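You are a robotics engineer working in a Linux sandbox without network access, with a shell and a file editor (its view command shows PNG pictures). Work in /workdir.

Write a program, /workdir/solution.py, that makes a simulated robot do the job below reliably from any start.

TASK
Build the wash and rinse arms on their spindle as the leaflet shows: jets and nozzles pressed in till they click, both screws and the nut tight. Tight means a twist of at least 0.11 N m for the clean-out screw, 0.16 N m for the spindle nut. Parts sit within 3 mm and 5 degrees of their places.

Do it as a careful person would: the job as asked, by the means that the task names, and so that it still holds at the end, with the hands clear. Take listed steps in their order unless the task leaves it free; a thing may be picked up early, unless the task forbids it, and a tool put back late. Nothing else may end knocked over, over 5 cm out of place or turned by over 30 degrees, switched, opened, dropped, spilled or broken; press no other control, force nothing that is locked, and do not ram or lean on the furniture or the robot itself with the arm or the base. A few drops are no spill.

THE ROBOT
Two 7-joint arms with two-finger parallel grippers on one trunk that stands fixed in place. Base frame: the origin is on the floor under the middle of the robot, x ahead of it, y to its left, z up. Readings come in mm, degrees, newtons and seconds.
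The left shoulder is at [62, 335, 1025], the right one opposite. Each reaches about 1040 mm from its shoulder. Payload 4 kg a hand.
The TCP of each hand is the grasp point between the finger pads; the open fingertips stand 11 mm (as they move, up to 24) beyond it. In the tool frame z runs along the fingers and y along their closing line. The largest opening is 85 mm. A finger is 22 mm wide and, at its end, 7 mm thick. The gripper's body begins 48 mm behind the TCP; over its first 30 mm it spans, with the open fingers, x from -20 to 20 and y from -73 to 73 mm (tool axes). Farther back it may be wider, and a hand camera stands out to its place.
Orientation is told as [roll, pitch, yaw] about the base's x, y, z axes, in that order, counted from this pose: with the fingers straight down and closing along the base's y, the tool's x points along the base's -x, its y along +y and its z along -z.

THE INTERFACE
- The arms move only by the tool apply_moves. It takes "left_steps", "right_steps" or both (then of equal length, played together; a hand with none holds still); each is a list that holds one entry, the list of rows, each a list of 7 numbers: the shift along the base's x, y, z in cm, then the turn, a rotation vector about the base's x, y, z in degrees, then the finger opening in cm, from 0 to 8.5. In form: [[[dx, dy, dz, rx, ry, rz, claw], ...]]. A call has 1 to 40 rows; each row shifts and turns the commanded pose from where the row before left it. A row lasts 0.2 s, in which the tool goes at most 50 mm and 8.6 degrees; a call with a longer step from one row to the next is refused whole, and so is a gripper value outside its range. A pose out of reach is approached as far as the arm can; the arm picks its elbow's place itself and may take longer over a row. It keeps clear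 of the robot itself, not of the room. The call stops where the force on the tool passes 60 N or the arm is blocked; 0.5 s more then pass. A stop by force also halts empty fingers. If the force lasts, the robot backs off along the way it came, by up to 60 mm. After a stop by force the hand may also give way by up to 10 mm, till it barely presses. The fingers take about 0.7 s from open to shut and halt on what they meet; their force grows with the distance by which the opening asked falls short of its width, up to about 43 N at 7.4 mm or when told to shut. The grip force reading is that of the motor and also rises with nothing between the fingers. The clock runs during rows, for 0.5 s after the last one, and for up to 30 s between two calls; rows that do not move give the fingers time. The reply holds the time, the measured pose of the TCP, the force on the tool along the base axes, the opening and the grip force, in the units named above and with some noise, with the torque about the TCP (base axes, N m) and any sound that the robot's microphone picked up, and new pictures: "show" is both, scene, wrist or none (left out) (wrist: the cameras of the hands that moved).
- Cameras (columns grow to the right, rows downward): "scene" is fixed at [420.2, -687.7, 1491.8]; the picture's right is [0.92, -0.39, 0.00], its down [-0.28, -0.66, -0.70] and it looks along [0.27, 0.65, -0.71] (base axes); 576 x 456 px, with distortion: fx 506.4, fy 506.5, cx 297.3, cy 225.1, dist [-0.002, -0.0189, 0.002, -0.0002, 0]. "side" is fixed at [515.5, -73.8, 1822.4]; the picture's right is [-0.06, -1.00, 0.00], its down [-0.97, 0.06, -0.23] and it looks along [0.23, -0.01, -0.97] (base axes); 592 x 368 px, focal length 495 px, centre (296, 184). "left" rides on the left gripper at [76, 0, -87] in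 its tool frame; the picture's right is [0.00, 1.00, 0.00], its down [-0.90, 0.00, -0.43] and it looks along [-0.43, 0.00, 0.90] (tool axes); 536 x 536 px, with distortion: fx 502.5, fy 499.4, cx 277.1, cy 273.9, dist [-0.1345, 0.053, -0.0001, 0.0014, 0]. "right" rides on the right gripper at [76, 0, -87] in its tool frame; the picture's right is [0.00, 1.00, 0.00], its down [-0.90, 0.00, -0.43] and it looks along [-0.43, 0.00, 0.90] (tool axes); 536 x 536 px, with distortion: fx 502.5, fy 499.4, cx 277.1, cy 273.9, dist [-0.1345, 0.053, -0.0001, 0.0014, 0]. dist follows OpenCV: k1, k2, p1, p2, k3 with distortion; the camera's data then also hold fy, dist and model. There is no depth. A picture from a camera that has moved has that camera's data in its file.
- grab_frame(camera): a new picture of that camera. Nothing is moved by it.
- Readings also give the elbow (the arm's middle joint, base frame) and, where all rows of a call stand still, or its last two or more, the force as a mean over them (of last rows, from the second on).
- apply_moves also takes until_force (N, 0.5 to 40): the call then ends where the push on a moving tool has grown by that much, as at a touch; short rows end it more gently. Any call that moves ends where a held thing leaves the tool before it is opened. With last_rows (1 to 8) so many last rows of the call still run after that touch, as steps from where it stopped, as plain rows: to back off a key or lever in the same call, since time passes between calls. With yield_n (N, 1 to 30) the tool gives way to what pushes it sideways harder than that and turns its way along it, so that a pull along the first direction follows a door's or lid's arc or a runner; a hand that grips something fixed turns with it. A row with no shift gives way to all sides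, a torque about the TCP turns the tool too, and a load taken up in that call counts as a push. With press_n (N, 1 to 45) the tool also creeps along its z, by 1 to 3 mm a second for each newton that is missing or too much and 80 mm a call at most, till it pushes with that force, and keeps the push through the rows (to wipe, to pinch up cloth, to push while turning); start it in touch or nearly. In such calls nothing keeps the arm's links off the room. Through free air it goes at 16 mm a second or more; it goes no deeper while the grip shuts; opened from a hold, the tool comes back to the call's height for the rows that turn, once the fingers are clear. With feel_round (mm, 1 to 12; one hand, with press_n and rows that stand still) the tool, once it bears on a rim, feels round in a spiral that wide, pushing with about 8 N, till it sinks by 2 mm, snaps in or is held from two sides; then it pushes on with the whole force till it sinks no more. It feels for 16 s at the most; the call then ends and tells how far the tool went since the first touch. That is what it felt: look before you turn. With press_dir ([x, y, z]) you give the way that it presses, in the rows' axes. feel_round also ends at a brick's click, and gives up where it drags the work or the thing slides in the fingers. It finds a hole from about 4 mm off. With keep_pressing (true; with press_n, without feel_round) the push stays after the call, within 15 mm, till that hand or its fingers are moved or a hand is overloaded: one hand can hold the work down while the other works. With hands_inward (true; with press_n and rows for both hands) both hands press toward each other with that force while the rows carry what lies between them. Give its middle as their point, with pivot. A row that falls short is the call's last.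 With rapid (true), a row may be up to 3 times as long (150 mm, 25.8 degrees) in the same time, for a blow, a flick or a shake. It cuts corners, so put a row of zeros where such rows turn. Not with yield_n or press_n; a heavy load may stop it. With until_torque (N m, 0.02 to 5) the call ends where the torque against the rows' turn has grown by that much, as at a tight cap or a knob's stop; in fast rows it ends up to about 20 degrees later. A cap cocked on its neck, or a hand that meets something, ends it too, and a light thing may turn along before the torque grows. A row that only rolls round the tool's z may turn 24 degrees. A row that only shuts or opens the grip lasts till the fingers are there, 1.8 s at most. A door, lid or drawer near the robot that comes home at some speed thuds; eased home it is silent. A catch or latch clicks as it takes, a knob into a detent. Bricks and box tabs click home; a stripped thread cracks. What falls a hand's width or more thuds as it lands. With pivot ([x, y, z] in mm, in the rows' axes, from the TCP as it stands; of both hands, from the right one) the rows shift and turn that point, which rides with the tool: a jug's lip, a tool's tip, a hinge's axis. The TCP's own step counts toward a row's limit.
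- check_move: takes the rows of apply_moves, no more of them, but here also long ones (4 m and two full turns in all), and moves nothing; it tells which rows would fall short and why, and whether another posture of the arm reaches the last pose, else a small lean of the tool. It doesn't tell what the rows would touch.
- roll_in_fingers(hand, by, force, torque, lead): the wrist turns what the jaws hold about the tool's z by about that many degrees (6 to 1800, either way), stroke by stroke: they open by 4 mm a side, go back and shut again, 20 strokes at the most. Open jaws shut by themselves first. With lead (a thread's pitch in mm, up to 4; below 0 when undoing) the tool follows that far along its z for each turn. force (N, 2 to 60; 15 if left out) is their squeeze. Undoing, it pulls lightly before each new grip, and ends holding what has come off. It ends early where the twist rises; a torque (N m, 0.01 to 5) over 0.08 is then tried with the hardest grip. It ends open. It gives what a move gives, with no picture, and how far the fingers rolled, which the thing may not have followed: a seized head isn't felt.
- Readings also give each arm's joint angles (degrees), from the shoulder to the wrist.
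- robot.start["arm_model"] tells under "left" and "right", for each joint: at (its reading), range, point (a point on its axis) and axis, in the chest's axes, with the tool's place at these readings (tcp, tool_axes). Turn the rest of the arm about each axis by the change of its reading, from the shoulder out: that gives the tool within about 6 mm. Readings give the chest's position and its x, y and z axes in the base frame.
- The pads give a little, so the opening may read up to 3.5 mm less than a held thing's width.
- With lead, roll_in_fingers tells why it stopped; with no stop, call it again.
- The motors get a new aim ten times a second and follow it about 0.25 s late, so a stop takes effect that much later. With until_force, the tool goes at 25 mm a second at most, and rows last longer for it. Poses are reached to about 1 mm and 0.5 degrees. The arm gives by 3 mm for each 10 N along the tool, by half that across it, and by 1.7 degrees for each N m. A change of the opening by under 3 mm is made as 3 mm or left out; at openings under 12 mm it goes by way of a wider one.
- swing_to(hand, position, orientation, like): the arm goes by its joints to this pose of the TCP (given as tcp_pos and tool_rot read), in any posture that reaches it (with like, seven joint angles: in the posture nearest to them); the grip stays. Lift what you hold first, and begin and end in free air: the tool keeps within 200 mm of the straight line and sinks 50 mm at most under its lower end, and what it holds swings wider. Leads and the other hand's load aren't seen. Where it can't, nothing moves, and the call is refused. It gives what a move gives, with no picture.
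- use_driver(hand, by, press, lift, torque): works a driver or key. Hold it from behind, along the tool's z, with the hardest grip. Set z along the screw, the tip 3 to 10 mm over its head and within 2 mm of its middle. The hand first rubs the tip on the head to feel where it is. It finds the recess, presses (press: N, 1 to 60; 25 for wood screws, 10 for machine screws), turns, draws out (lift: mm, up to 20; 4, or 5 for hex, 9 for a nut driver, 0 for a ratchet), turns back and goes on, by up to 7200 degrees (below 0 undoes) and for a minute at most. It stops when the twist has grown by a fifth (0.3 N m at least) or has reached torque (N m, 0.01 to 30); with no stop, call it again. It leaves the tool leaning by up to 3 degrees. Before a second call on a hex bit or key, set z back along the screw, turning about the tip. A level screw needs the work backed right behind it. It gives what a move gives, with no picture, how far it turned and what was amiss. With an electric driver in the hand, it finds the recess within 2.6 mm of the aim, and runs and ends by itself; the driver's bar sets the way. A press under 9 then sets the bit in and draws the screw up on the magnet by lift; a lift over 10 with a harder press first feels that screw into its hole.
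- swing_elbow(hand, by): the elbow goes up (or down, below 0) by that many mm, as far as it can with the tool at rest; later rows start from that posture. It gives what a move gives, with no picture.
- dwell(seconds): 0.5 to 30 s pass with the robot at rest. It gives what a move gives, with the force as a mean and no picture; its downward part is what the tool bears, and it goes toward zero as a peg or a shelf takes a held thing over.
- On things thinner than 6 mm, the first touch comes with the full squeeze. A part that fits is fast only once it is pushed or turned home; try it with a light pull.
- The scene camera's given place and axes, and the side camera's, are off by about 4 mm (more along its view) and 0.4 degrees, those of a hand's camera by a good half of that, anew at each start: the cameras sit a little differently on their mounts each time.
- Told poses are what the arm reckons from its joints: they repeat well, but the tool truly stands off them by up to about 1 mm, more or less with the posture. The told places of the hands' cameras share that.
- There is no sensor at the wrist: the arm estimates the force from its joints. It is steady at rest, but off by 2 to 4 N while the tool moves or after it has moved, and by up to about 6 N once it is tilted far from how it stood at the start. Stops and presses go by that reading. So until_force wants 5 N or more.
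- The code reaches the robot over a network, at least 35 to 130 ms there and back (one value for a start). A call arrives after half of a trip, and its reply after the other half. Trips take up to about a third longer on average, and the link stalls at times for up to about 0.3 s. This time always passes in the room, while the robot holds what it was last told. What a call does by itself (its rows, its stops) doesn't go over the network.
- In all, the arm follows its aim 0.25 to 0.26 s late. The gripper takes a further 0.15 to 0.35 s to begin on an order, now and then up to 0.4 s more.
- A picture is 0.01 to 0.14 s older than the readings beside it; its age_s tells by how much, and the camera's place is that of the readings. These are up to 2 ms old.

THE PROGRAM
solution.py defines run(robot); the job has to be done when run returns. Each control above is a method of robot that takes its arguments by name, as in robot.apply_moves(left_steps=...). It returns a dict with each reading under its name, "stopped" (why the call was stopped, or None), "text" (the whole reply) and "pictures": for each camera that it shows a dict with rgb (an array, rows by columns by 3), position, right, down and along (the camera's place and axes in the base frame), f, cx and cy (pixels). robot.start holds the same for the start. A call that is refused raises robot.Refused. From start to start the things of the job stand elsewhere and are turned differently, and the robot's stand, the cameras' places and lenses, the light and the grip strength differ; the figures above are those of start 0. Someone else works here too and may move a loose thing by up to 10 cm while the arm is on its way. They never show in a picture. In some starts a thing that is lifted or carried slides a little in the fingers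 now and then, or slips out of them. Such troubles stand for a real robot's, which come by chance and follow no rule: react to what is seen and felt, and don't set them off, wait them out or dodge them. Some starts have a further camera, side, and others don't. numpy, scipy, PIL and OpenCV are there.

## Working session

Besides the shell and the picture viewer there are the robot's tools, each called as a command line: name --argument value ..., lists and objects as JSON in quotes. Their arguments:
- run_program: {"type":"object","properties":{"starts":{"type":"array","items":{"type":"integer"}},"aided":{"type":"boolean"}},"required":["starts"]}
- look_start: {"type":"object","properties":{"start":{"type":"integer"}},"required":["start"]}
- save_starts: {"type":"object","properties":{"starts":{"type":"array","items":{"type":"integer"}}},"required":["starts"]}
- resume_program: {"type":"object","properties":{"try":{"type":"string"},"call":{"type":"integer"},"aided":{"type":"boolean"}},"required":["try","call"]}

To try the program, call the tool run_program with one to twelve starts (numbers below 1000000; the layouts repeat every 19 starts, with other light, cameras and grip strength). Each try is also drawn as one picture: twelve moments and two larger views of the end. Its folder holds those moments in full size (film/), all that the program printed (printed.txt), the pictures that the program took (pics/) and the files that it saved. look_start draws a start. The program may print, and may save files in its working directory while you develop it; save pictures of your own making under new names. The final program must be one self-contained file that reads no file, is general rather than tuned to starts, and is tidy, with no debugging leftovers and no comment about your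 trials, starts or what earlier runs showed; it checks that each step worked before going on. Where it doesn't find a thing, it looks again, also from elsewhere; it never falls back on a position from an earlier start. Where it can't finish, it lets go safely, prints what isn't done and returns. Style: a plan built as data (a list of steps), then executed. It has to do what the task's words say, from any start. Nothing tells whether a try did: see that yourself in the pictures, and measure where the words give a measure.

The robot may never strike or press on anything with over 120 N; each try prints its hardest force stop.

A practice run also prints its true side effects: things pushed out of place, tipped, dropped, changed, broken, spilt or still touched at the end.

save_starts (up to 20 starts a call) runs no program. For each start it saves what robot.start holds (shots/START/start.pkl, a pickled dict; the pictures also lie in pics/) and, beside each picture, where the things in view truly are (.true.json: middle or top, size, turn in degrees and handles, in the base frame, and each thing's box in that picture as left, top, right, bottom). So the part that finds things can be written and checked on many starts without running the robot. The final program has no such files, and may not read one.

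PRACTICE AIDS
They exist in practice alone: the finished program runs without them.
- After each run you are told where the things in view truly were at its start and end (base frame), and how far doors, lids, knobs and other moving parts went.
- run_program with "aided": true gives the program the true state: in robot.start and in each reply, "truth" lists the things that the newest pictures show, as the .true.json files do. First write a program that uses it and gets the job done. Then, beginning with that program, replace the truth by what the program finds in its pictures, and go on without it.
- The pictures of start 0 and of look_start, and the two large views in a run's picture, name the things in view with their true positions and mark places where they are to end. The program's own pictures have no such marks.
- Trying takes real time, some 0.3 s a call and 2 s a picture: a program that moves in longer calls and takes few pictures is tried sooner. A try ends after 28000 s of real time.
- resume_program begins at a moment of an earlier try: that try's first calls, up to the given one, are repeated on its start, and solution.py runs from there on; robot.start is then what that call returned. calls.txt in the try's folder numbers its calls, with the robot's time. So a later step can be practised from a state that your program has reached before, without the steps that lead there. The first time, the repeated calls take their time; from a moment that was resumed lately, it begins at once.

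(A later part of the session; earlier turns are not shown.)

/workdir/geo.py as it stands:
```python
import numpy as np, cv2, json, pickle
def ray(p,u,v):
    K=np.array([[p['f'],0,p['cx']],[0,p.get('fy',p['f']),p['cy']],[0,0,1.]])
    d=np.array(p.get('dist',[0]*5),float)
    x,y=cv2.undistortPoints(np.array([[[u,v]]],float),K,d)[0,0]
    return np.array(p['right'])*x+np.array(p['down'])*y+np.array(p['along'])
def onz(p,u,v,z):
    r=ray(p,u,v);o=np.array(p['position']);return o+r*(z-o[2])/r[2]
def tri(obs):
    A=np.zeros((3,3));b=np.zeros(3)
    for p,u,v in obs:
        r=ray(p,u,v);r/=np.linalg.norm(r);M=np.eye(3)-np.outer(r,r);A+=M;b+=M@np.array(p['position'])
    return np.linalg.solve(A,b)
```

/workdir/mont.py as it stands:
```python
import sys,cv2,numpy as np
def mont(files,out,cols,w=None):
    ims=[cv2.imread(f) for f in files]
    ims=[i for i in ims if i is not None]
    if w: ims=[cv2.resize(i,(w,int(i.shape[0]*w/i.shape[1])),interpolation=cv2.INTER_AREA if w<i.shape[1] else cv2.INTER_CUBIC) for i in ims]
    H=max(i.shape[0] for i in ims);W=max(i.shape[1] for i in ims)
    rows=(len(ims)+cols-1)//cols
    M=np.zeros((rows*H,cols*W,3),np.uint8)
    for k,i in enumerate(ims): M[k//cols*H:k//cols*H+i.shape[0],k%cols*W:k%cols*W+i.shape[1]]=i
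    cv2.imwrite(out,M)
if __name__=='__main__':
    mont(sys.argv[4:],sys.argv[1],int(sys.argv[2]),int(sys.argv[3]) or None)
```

View /workdir/v/l0.png

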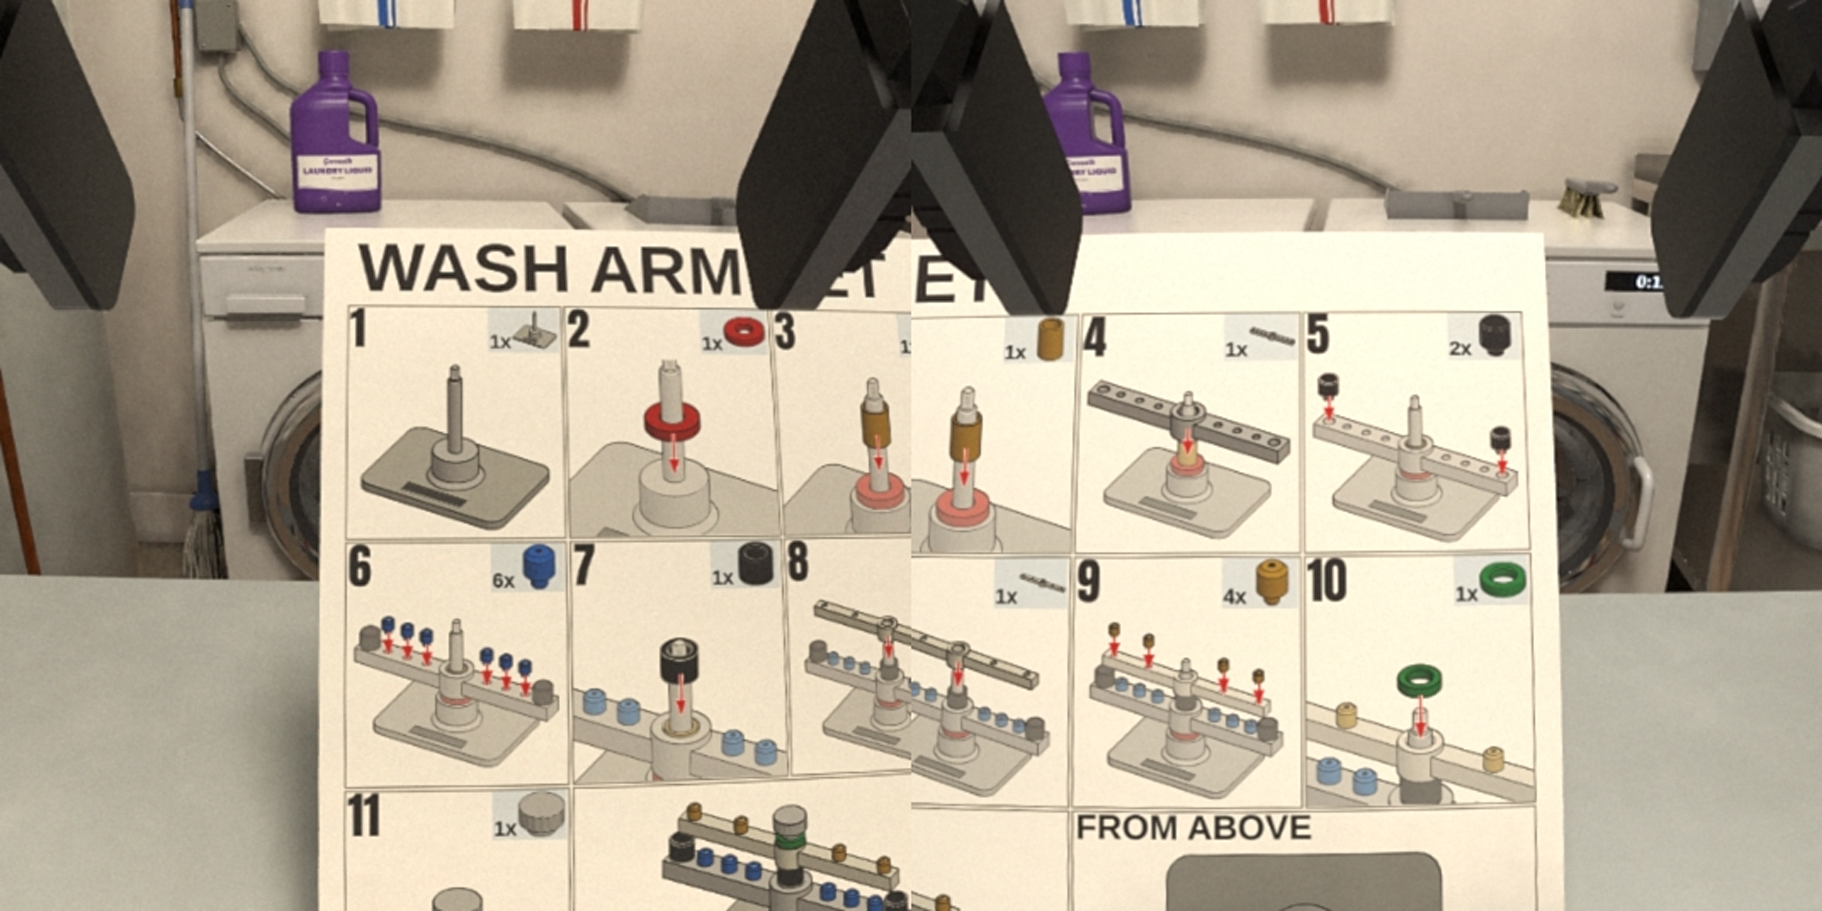

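View /workdir/v/l2.png

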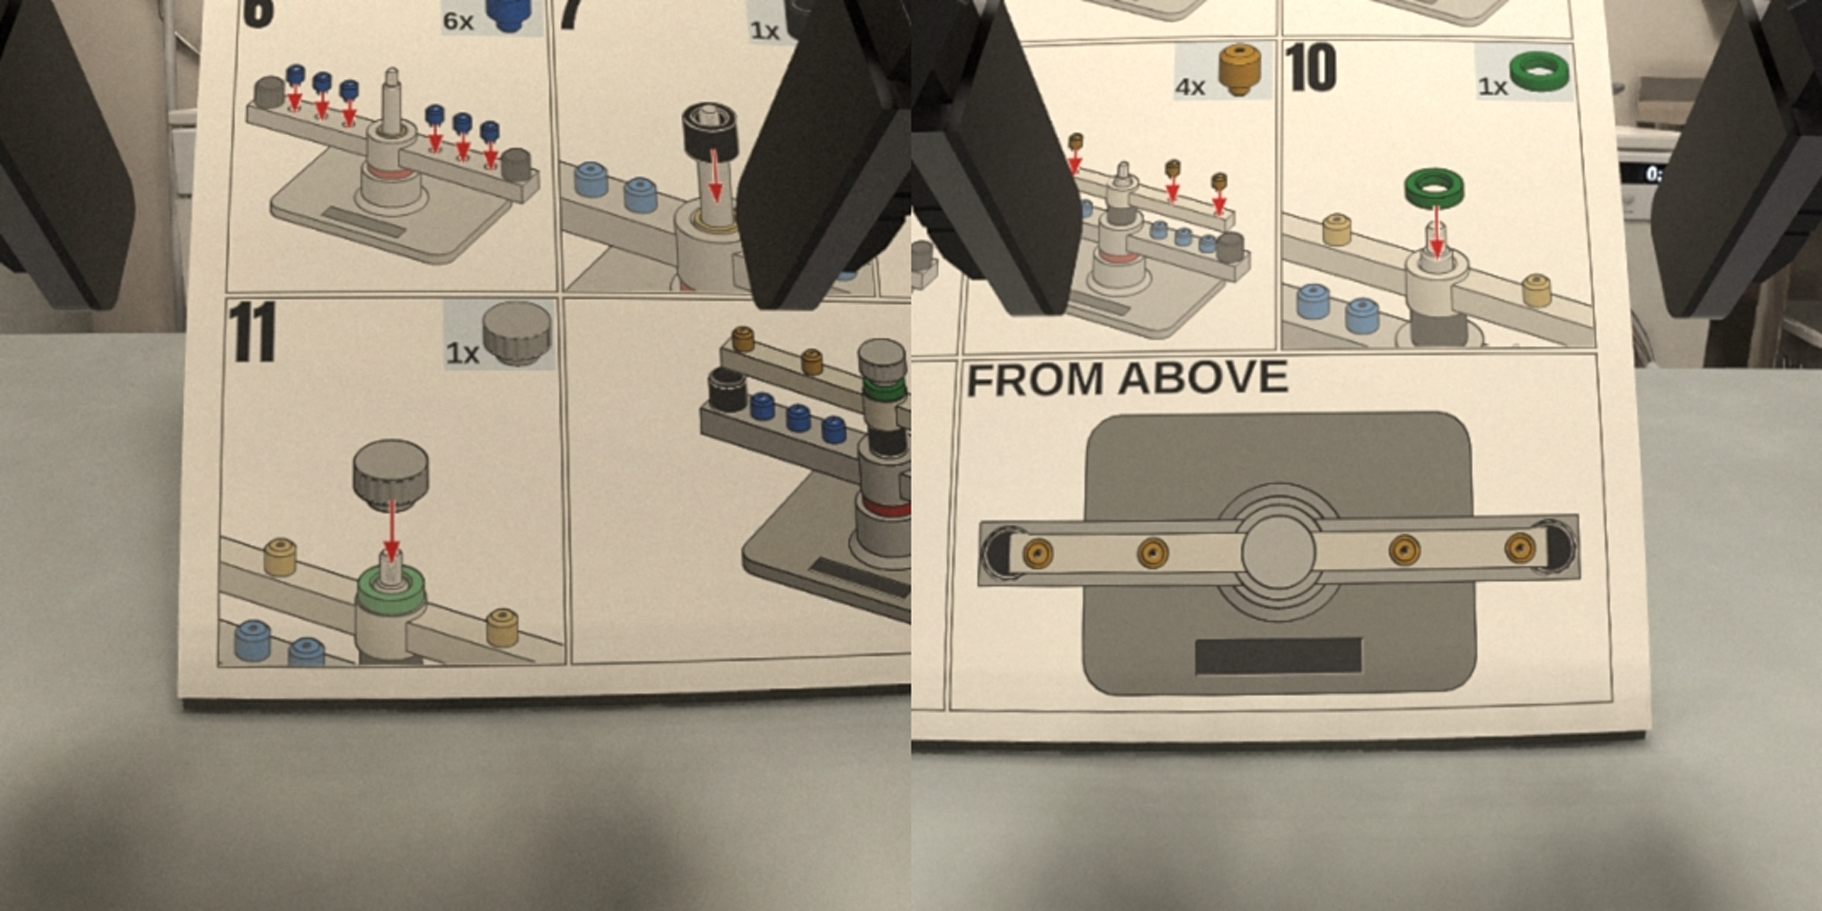

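View /workdir/v/l3.png

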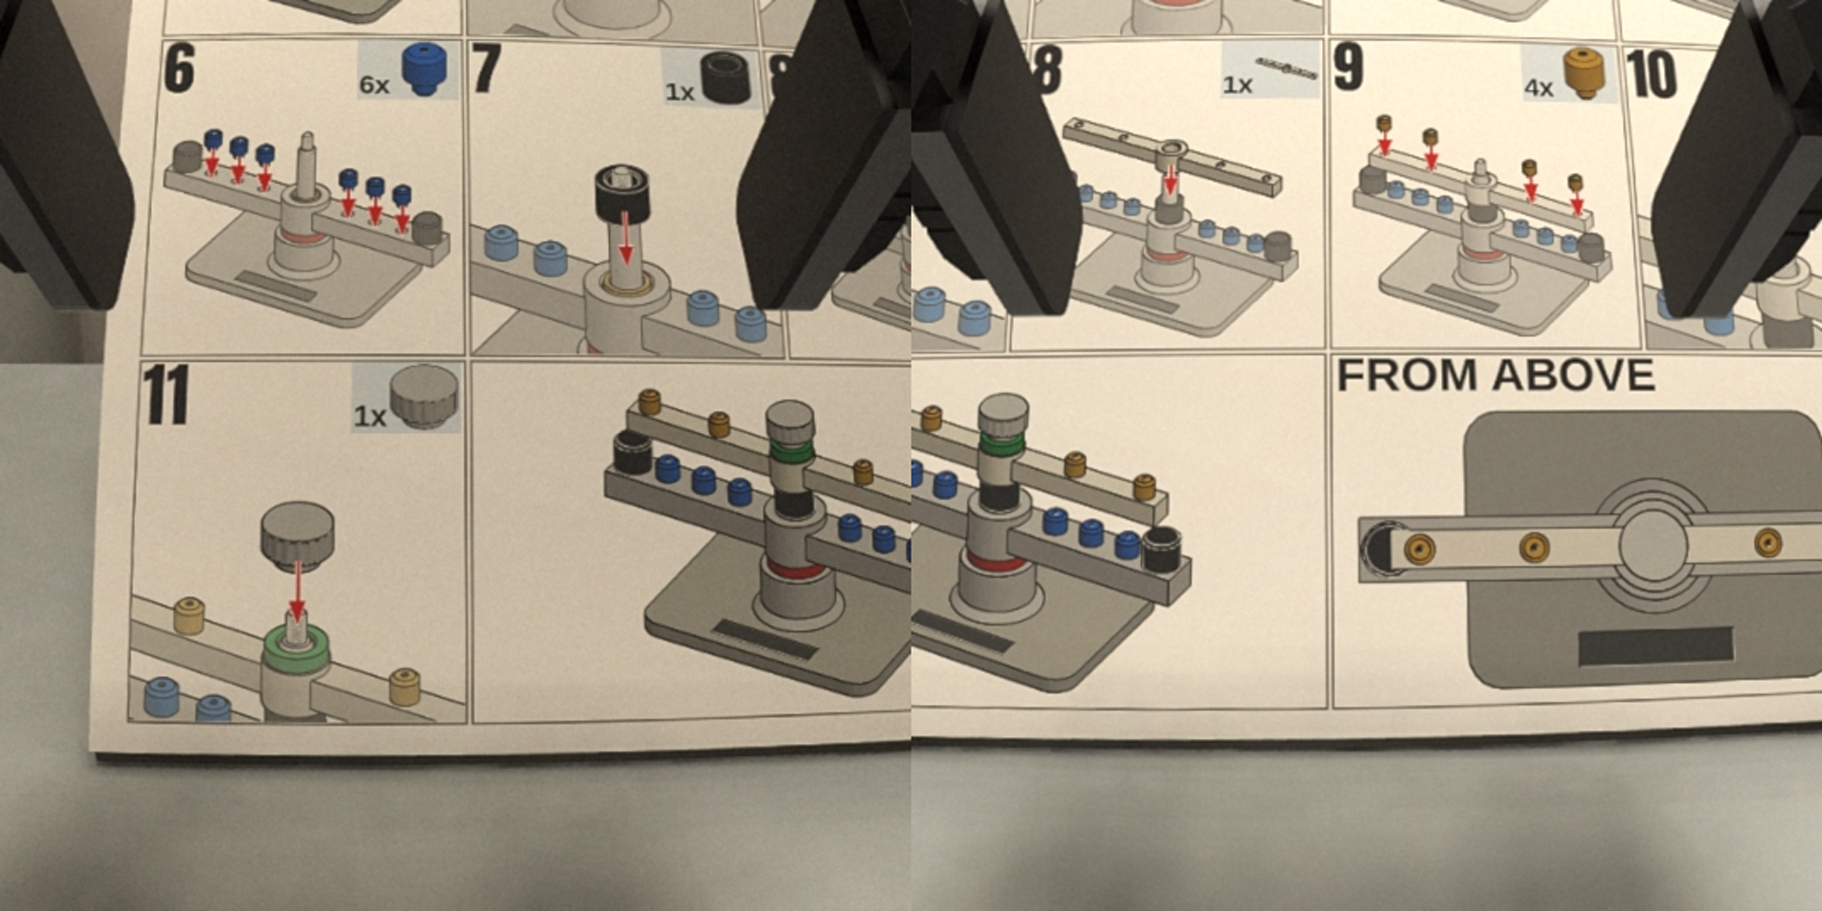

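View /workdir/v/l1.png

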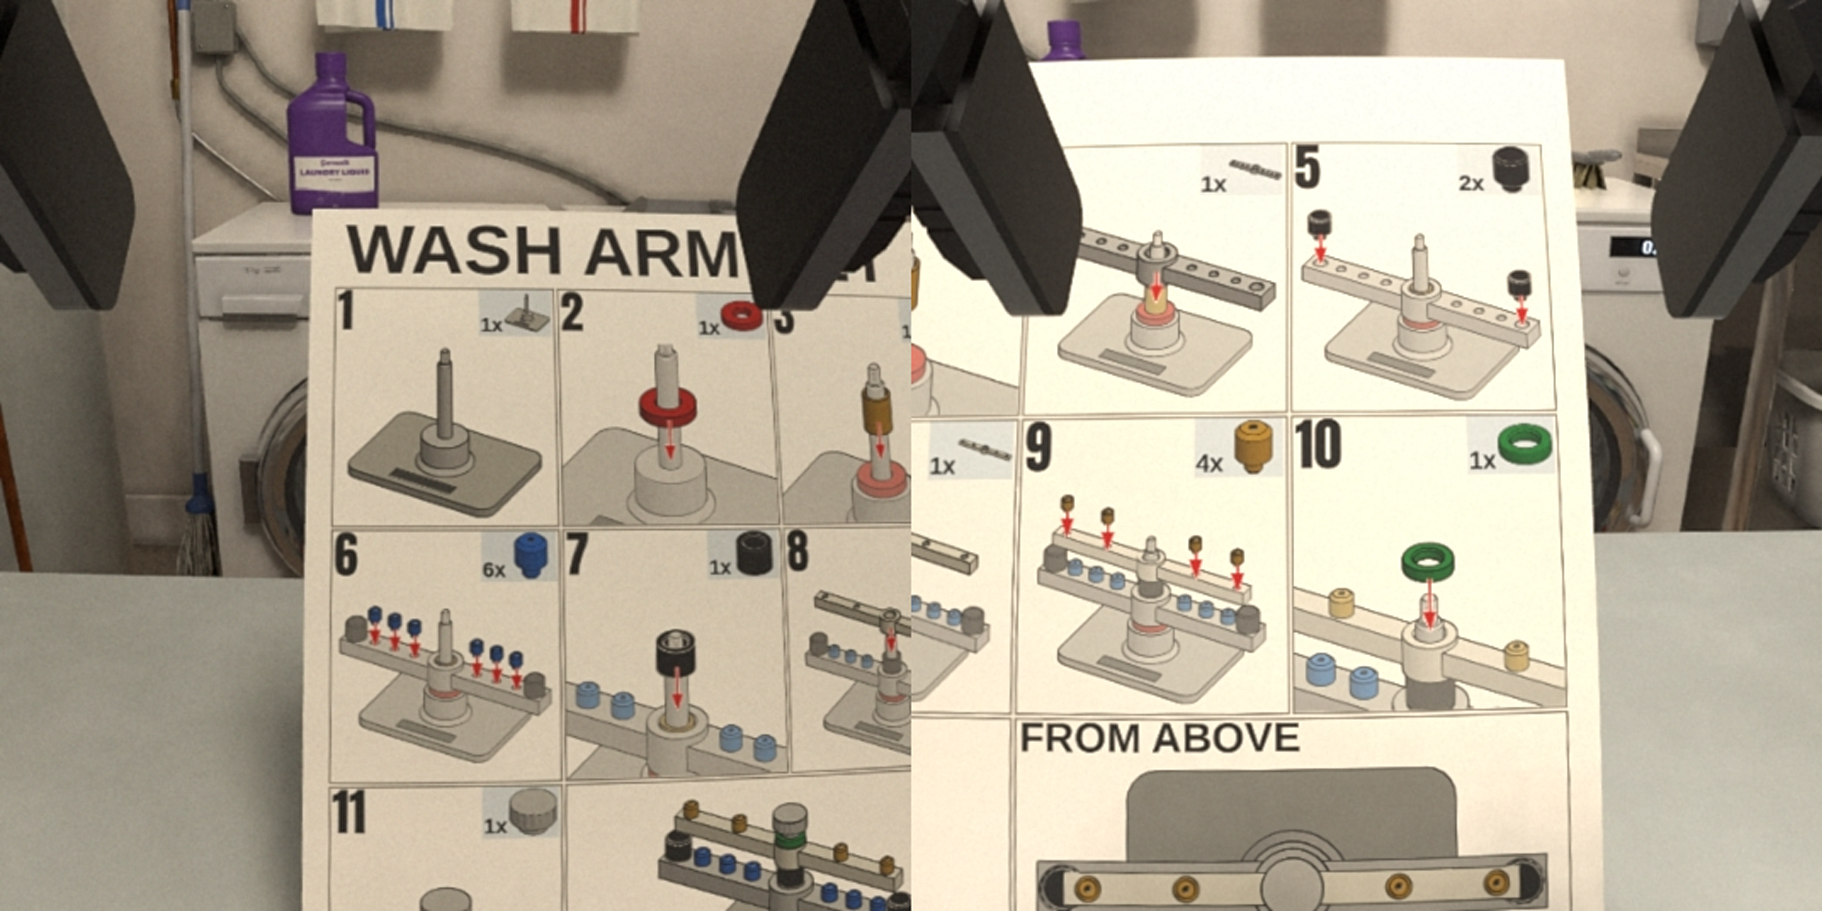

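```bash
cd /workdir; R=runs/002_start0; python3 mont.py v/a.png 2 900 $R/p0.png $R/p1.png $R/p2.png $R/p3.png; python3 mont.py v/b.png 2 900 $R/p6.png $R/p7.png $R/p8.png $R/p9.png; python3 -c "
import pickle
r=pickle.load(open('$R/p9.pkl','rb'));print(r.keys());print(r['text']);print(r['truth'])"
```

```text
dict_keys(['stopped', 'text', 'taken', 'truth', 'pictures'])
taken
[{'name': 'spindle stand', 'centre': [719.0, -73.0, 820.0], 'size': [180.0, 130.0, 160.0], 'yaw': -85.0, 'tilt': 0, 'foot_top_z': [740.0, 900.0]}, {'name': 'thrust washer', 'centre': [633.0, 357.0, 752.0], 'size': [42.0, 42.0, 9.0], 'yaw': -90.0, 'tilt': 0, 'foot_top_z': [748.0, 757.0]}, {'name': 'bearing bush', 'centre': [634.0, 299.0, 765.0], 'size': [24.0, 24.0, 34.0], 'yaw': -90.0, 'tilt': 0, 'foot_top_z': [748.0, 782.0]}, {'name': 'wash arm', 'centre': [788.0, 246.0, 764.0], 'size': [280.0, 44.0, 33.0], 'yaw': -90.0, 'tilt': 0, 'foot_top_z': [748.0, 781.0]}, {'name': 'arm spacer', 'centre': [634.0, 245.0, 759.0], 'size': [28.0, 28.0, 22.0], 'yaw': -90.0, 'tilt': 0, 'foot_top_z': [748.0, 770.0]}, {'name': 'rinse arm', 'centre': [714.0, 245.0, 760.0], 'size': [250.0, 32.0, 24.0], 'yaw': -90.0, 'tilt': 0, 'foot_top_z': [748.0, 772.0]}, {'name': 'top washer', 'centre': [634.0, 191.0, 752.0], 'size': [30.0, 30.0, 8.0], 'yaw': -90.0, 'tilt': 0, 'foot_top_z': [748.0, 756.0]}, {'name': 'clean-out screw', 'centre': [790.0, -420.0, 765.0], 'size': [26.0, 26.0, 33.0], 'yaw': -90.0, 'tilt': 0, 'foot_top_z': [748.0, 781.0]}, {'name': 'clean-out screw', 'centre': [725.0, -420.0, 765.0], 'size': [26.0, 26.0, 33.0], 'yaw': -90.0, 'tilt': 0, 'foot_top_z': [748.0, 781.0]}, {'name': 'wash jet', 'centre': [790.0, -265.0, 759.0], 'size': [16.0, 16.0, 21.0], 'yaw': -90.0, 'tilt': 0, 'foot_top_z': [748.0, 769.0]}, {'name':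 'wash jet', 'centre': [790.0, -315.0, 759.0], 'size': [16.0, 16.0, 21.0], 'yaw': -90.0, 'tilt': 0, 'foot_top_z': [748.0, 769.0]}, {'name': 'wash jet', 'centre': [790.0, -365.0, 759.0], 'size': [16.0, 16.0, 21.0], 'yaw': -90.0, 'tilt': 0, 'foot_top_z': [748.0, 769.0]}, {'name': 'wash jet', 'centre': [725.0, -265.0, 759.0], 'size': [16.0, 16.0, 21.0], 'yaw': -90.0, 'tilt': 0, 'foot_top_z': [748.0, 769.0]}, {'name': 'wash jet', 'centre': [725.0, -315.0, 759.0], 'size': [16.0, 16.0, 21.0], 'yaw': -90.0, 'tilt': 0, 'foot_top_z': [748.0, 769.0]}, {'name': 'wash jet', 'centre': [725.0, -365.0, 759.0], 'size': [16.0, 16.0, 21.0], 'yaw': -90.0, 'tilt': 0, 'foot_top_z': [748.0, 769.0]}, {'name': 'rinse nozzle', 'centre': [660.0, -265.0, 758.0], 'size': [14.0, 14.0, 20.0], 'yaw': -90.0, 'tilt': 0, 'foot_top_z': [748.0, 768.0]}]
```

View /workdir/v/a.png

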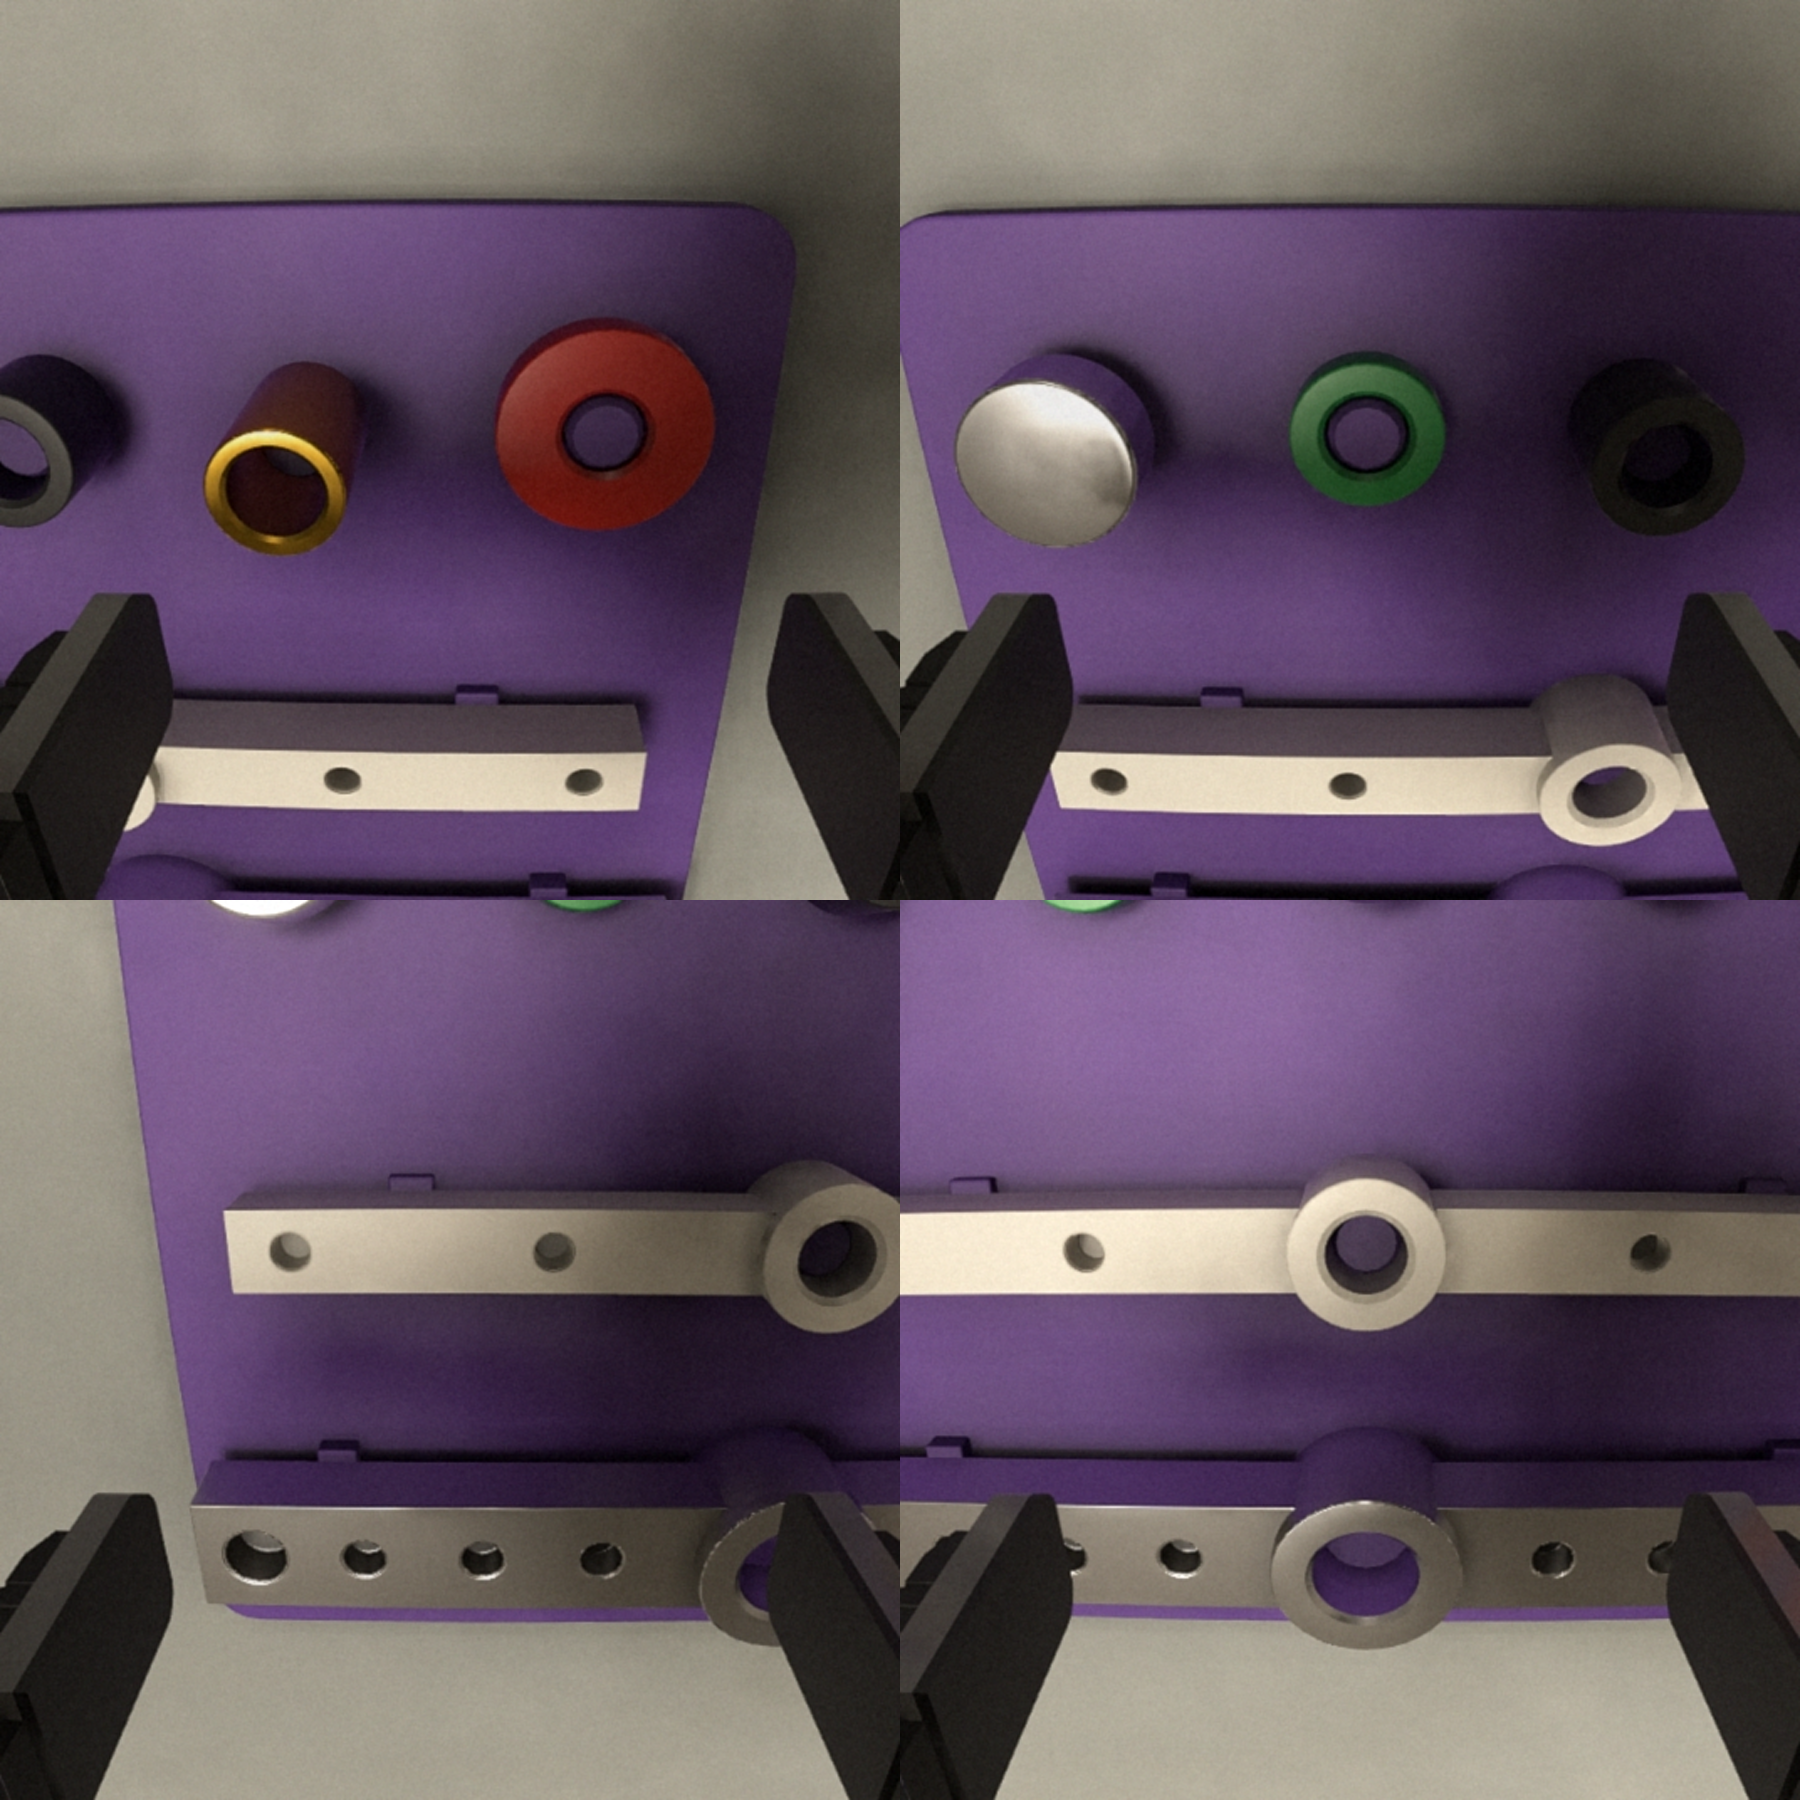

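View /workdir/v/b.png

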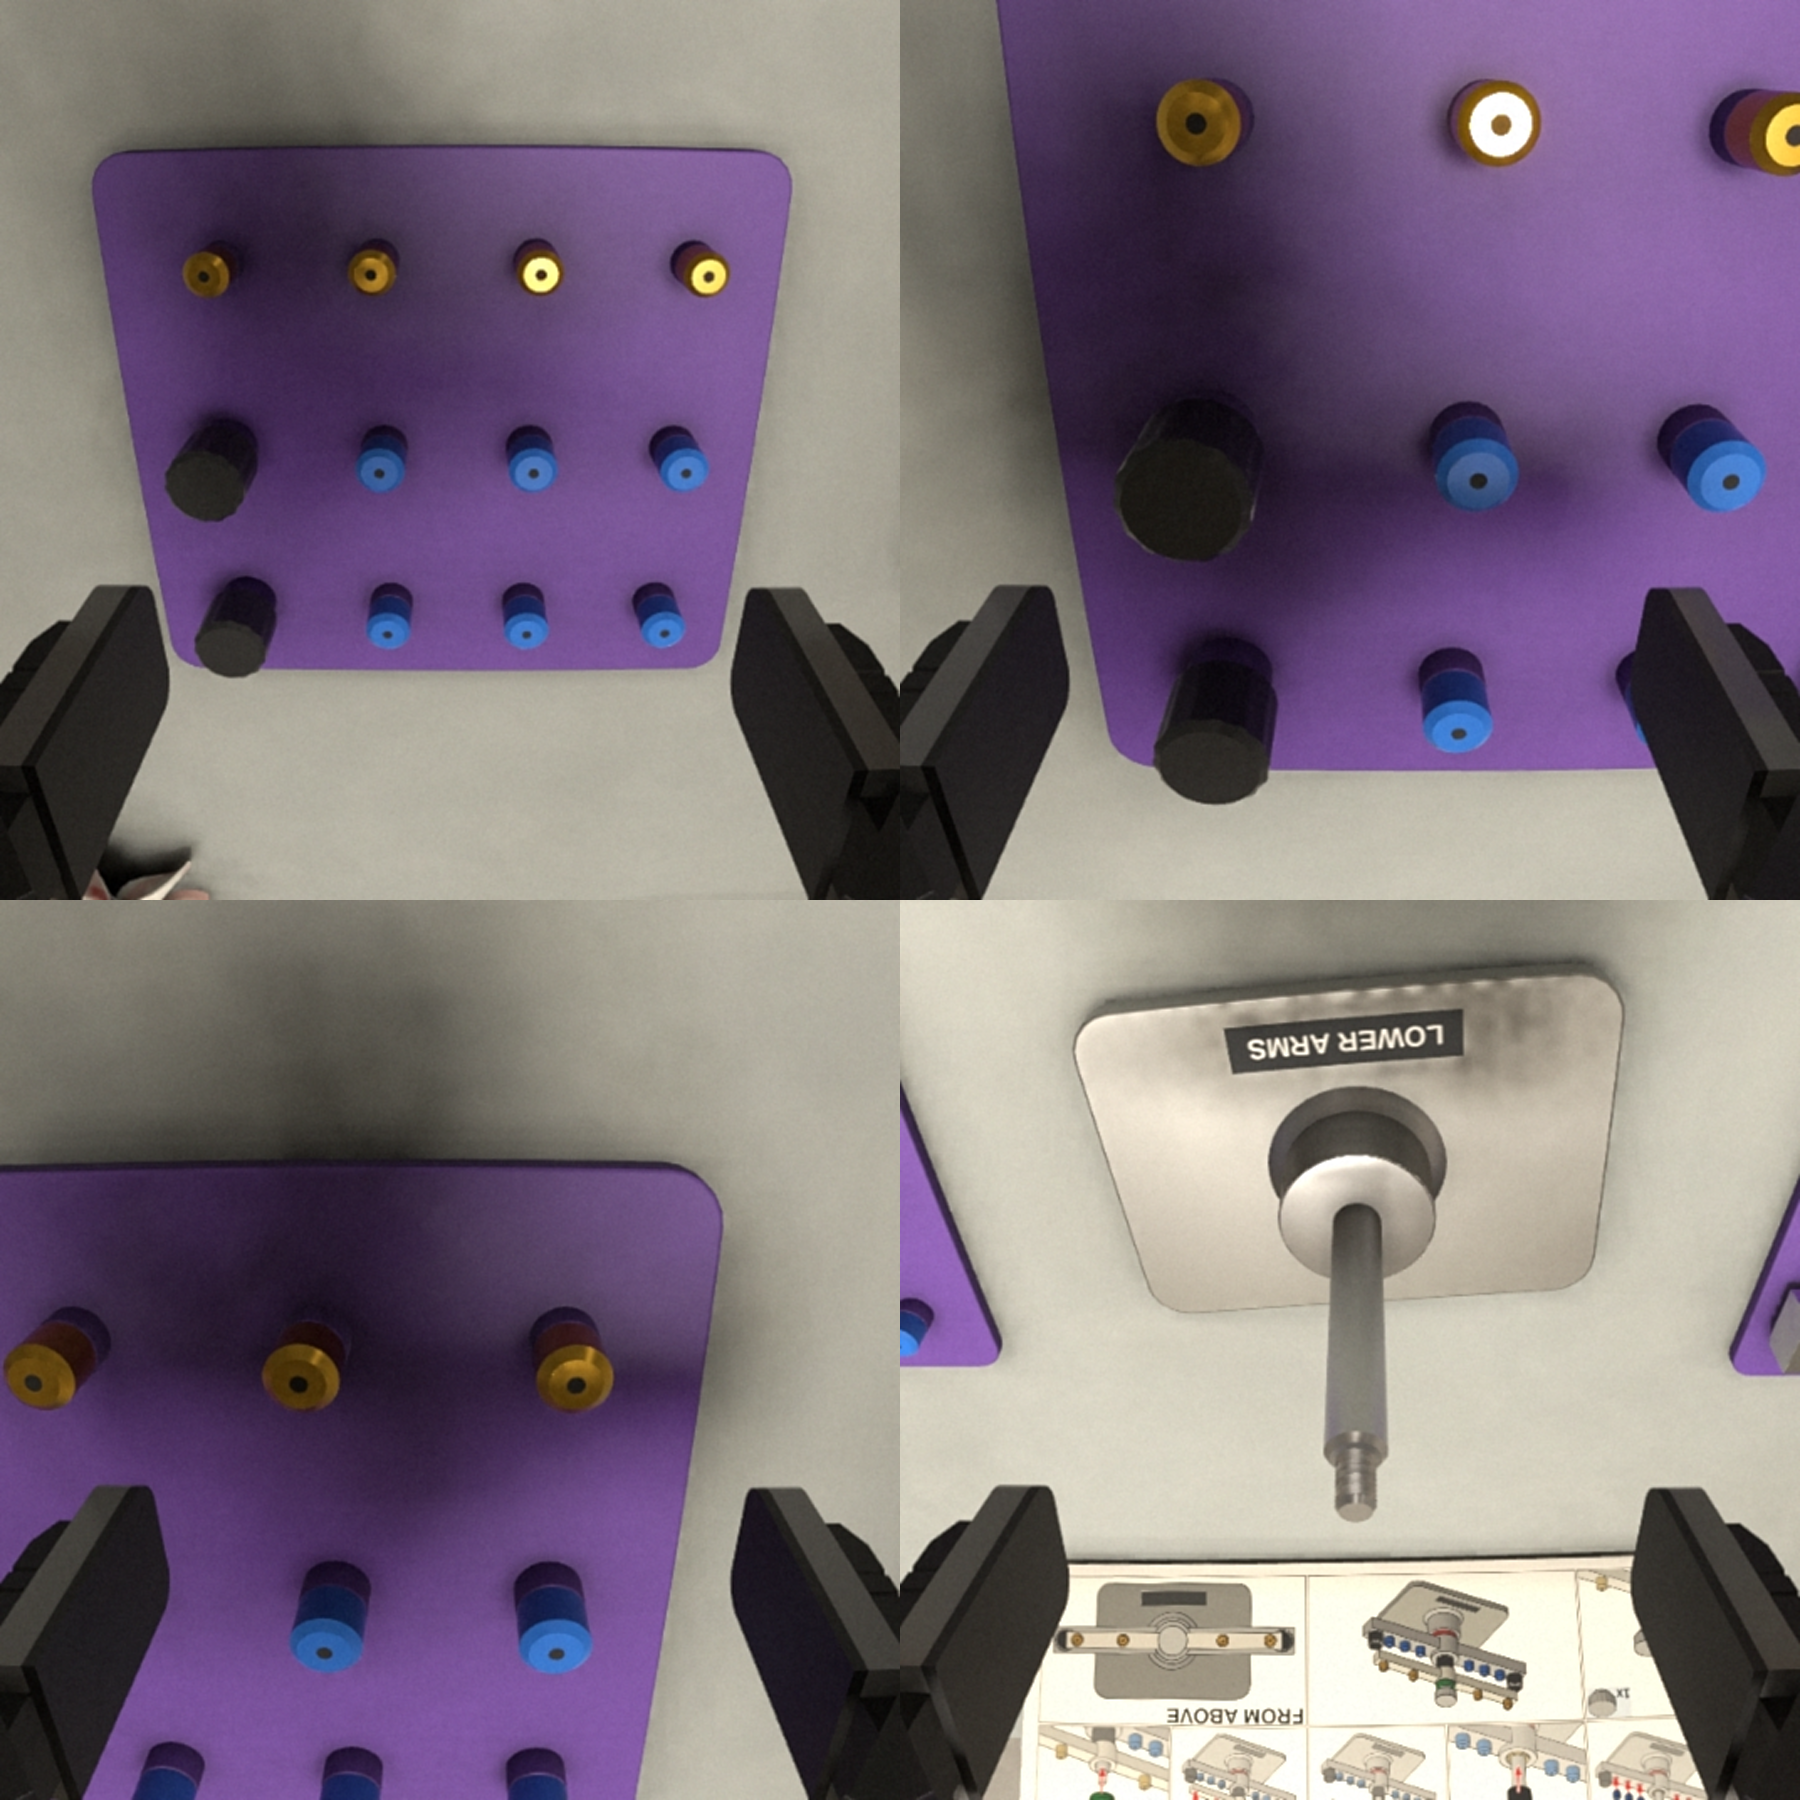

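View /workdir/runs/002_start0/film.png

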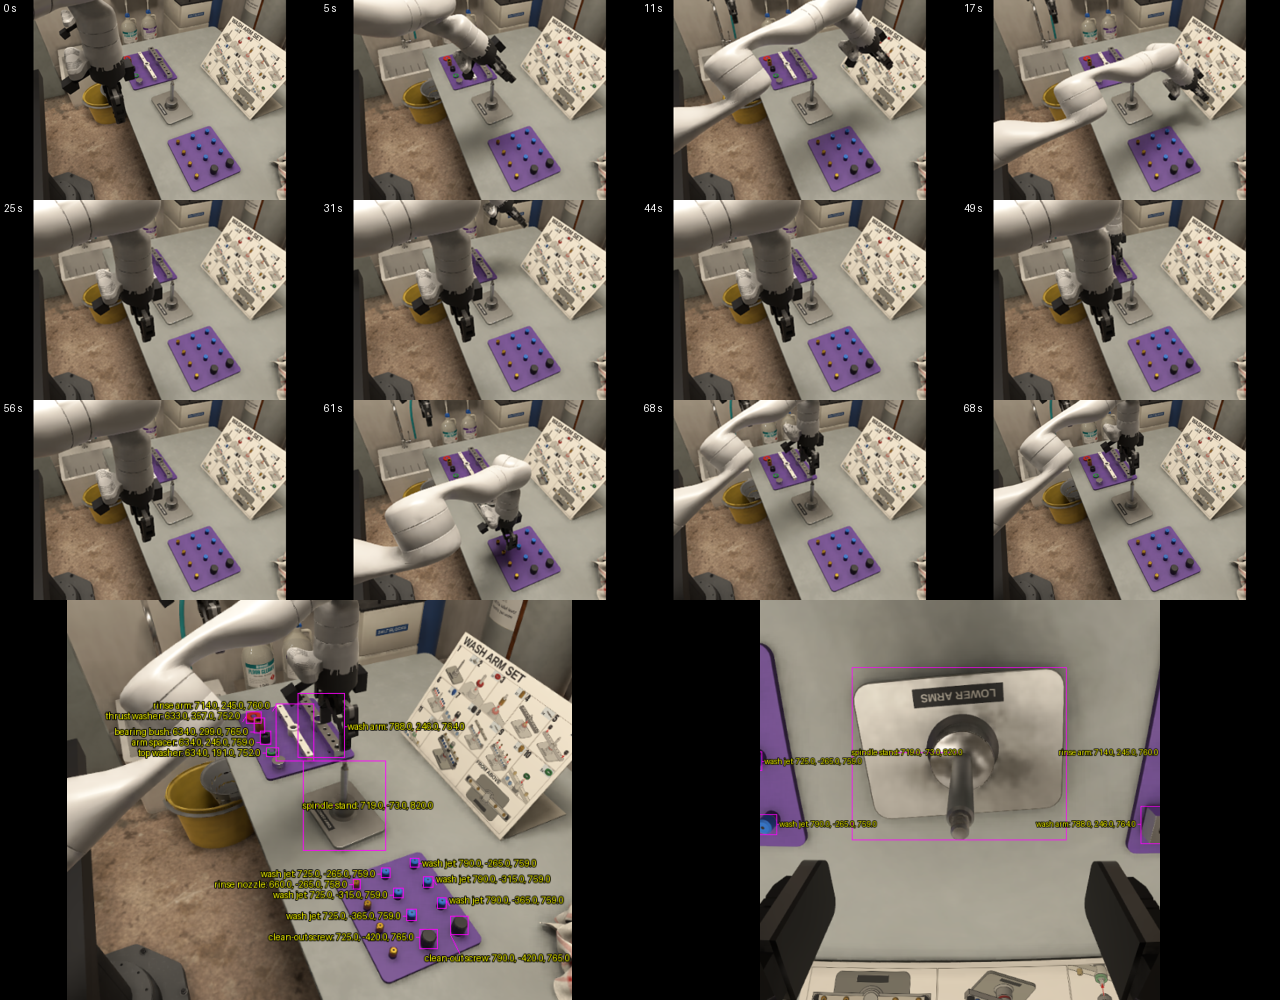

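```bash
cd /workdir; cat >> geo.py <<'E'
def proj(p,P):
    P=np.asarray(P,float);d=P-np.array(p['position']);z=d@np.array(p['along']);x=d@np.array(p['right'])/z;y=d@np.array(p['down'])/z
    k=p.get('dist',[0]*5);r2=x*x+y*y;g=1+k[0]*r2+k[1]*r2*r2
    xd=x*g+2*k[2]*x*y+k[3]*(r2+2*x*x);yd=y*g+k[2]*(r2+2*y*y)+2*k[3]*x*y
    return np.stack([p['f']*xd+p['cx'],p.get('fy',p['f'])*yd+p['cy']],-1)
def plane(p,o,a,b,wa,wb,res,grid=5):
    u=np.arange(-wa,wa+1e-6,res);v=np.arange(-wb,wb+1e-6,res)
    P=np.array(o,float)+u[None,:,None]*np.array(a,float)+v[:,None,None]*np.array(b,float)
    uv=proj(p,P).astype(np.float32)
    im=cv2.remap(np.ascontiguousarray(p['rgb'][...,::-1]),uv[...,0],uv[...,1],cv2.INTER_CUBIC)
    if grid:
        for t in np.arange(-(wa//grid)*grid,wa+1,grid):
            x=int(round((t+wa)/res)); big=t%(2*grid)==0
            for s in np.arange(-(wb//grid)*grid,wb+1,grid):
                y=int(round((s+wb)/res)); cv2.circle(im,(x,y),2 if (t==0 or s==0) else 1,(0,255,255) if big and s%(2*grid)==0 else (0,0,255),-1)
            if big: cv2.putText(im,str(int(t)),(x-10,12),0,0.4,(0,255,0),1)
        for s in np.arange(-(wb//(2*grid))*2*grid,wb+1,2*grid): cv2.putText(im,str(int(s)),(0,int((s+wb)/res)+4),0,0.4,(0,255,0),1)
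    return im
def load(f):
    r=pickle.load(open(f,'rb'));return list(r['pictures'].values())[0]
E
python3 -c "
from geo import *
R='runs/002_start0/'
p9=load(R+'p9.pkl');p10=load(R+'p10.pkl')
a=plane(p9,[719,-73,820],[0,1,0],[0,0,-1],40,90,0.2)
b=plane(p10,[719,-73,820],[0,1,0],[0,0,-1],40,90,0.2)
c=plane(p9,[719,-73,750],[0,1,0],[1,0,0],100,90,0.2)
cv2.imwrite('v/a.png',np.hstack([a,b,c]))
p2=load(R+'p2.pkl');p3=load(R+'p3.pkl');p4=load(R+'p4.pkl')
s=536/900
print('rinse holes',tri([(p2,554*s,352*s),(p3,184*s,352*s)]))
print('rinse hub',tri([(p2,836*s,361*s),(p3,466*s,354*s)]))
print('wash holes',tri([(p2,601*s,659*s),(p3,279*s,658*s)]))
"

```

```text
rinse holes [712.50214894 186.17102788 770.0169152 ]
rinse hub [712.46890923 244.6839102  773.09281901]
wash holes [786.63787633 200.3487666  777.01040931]
```

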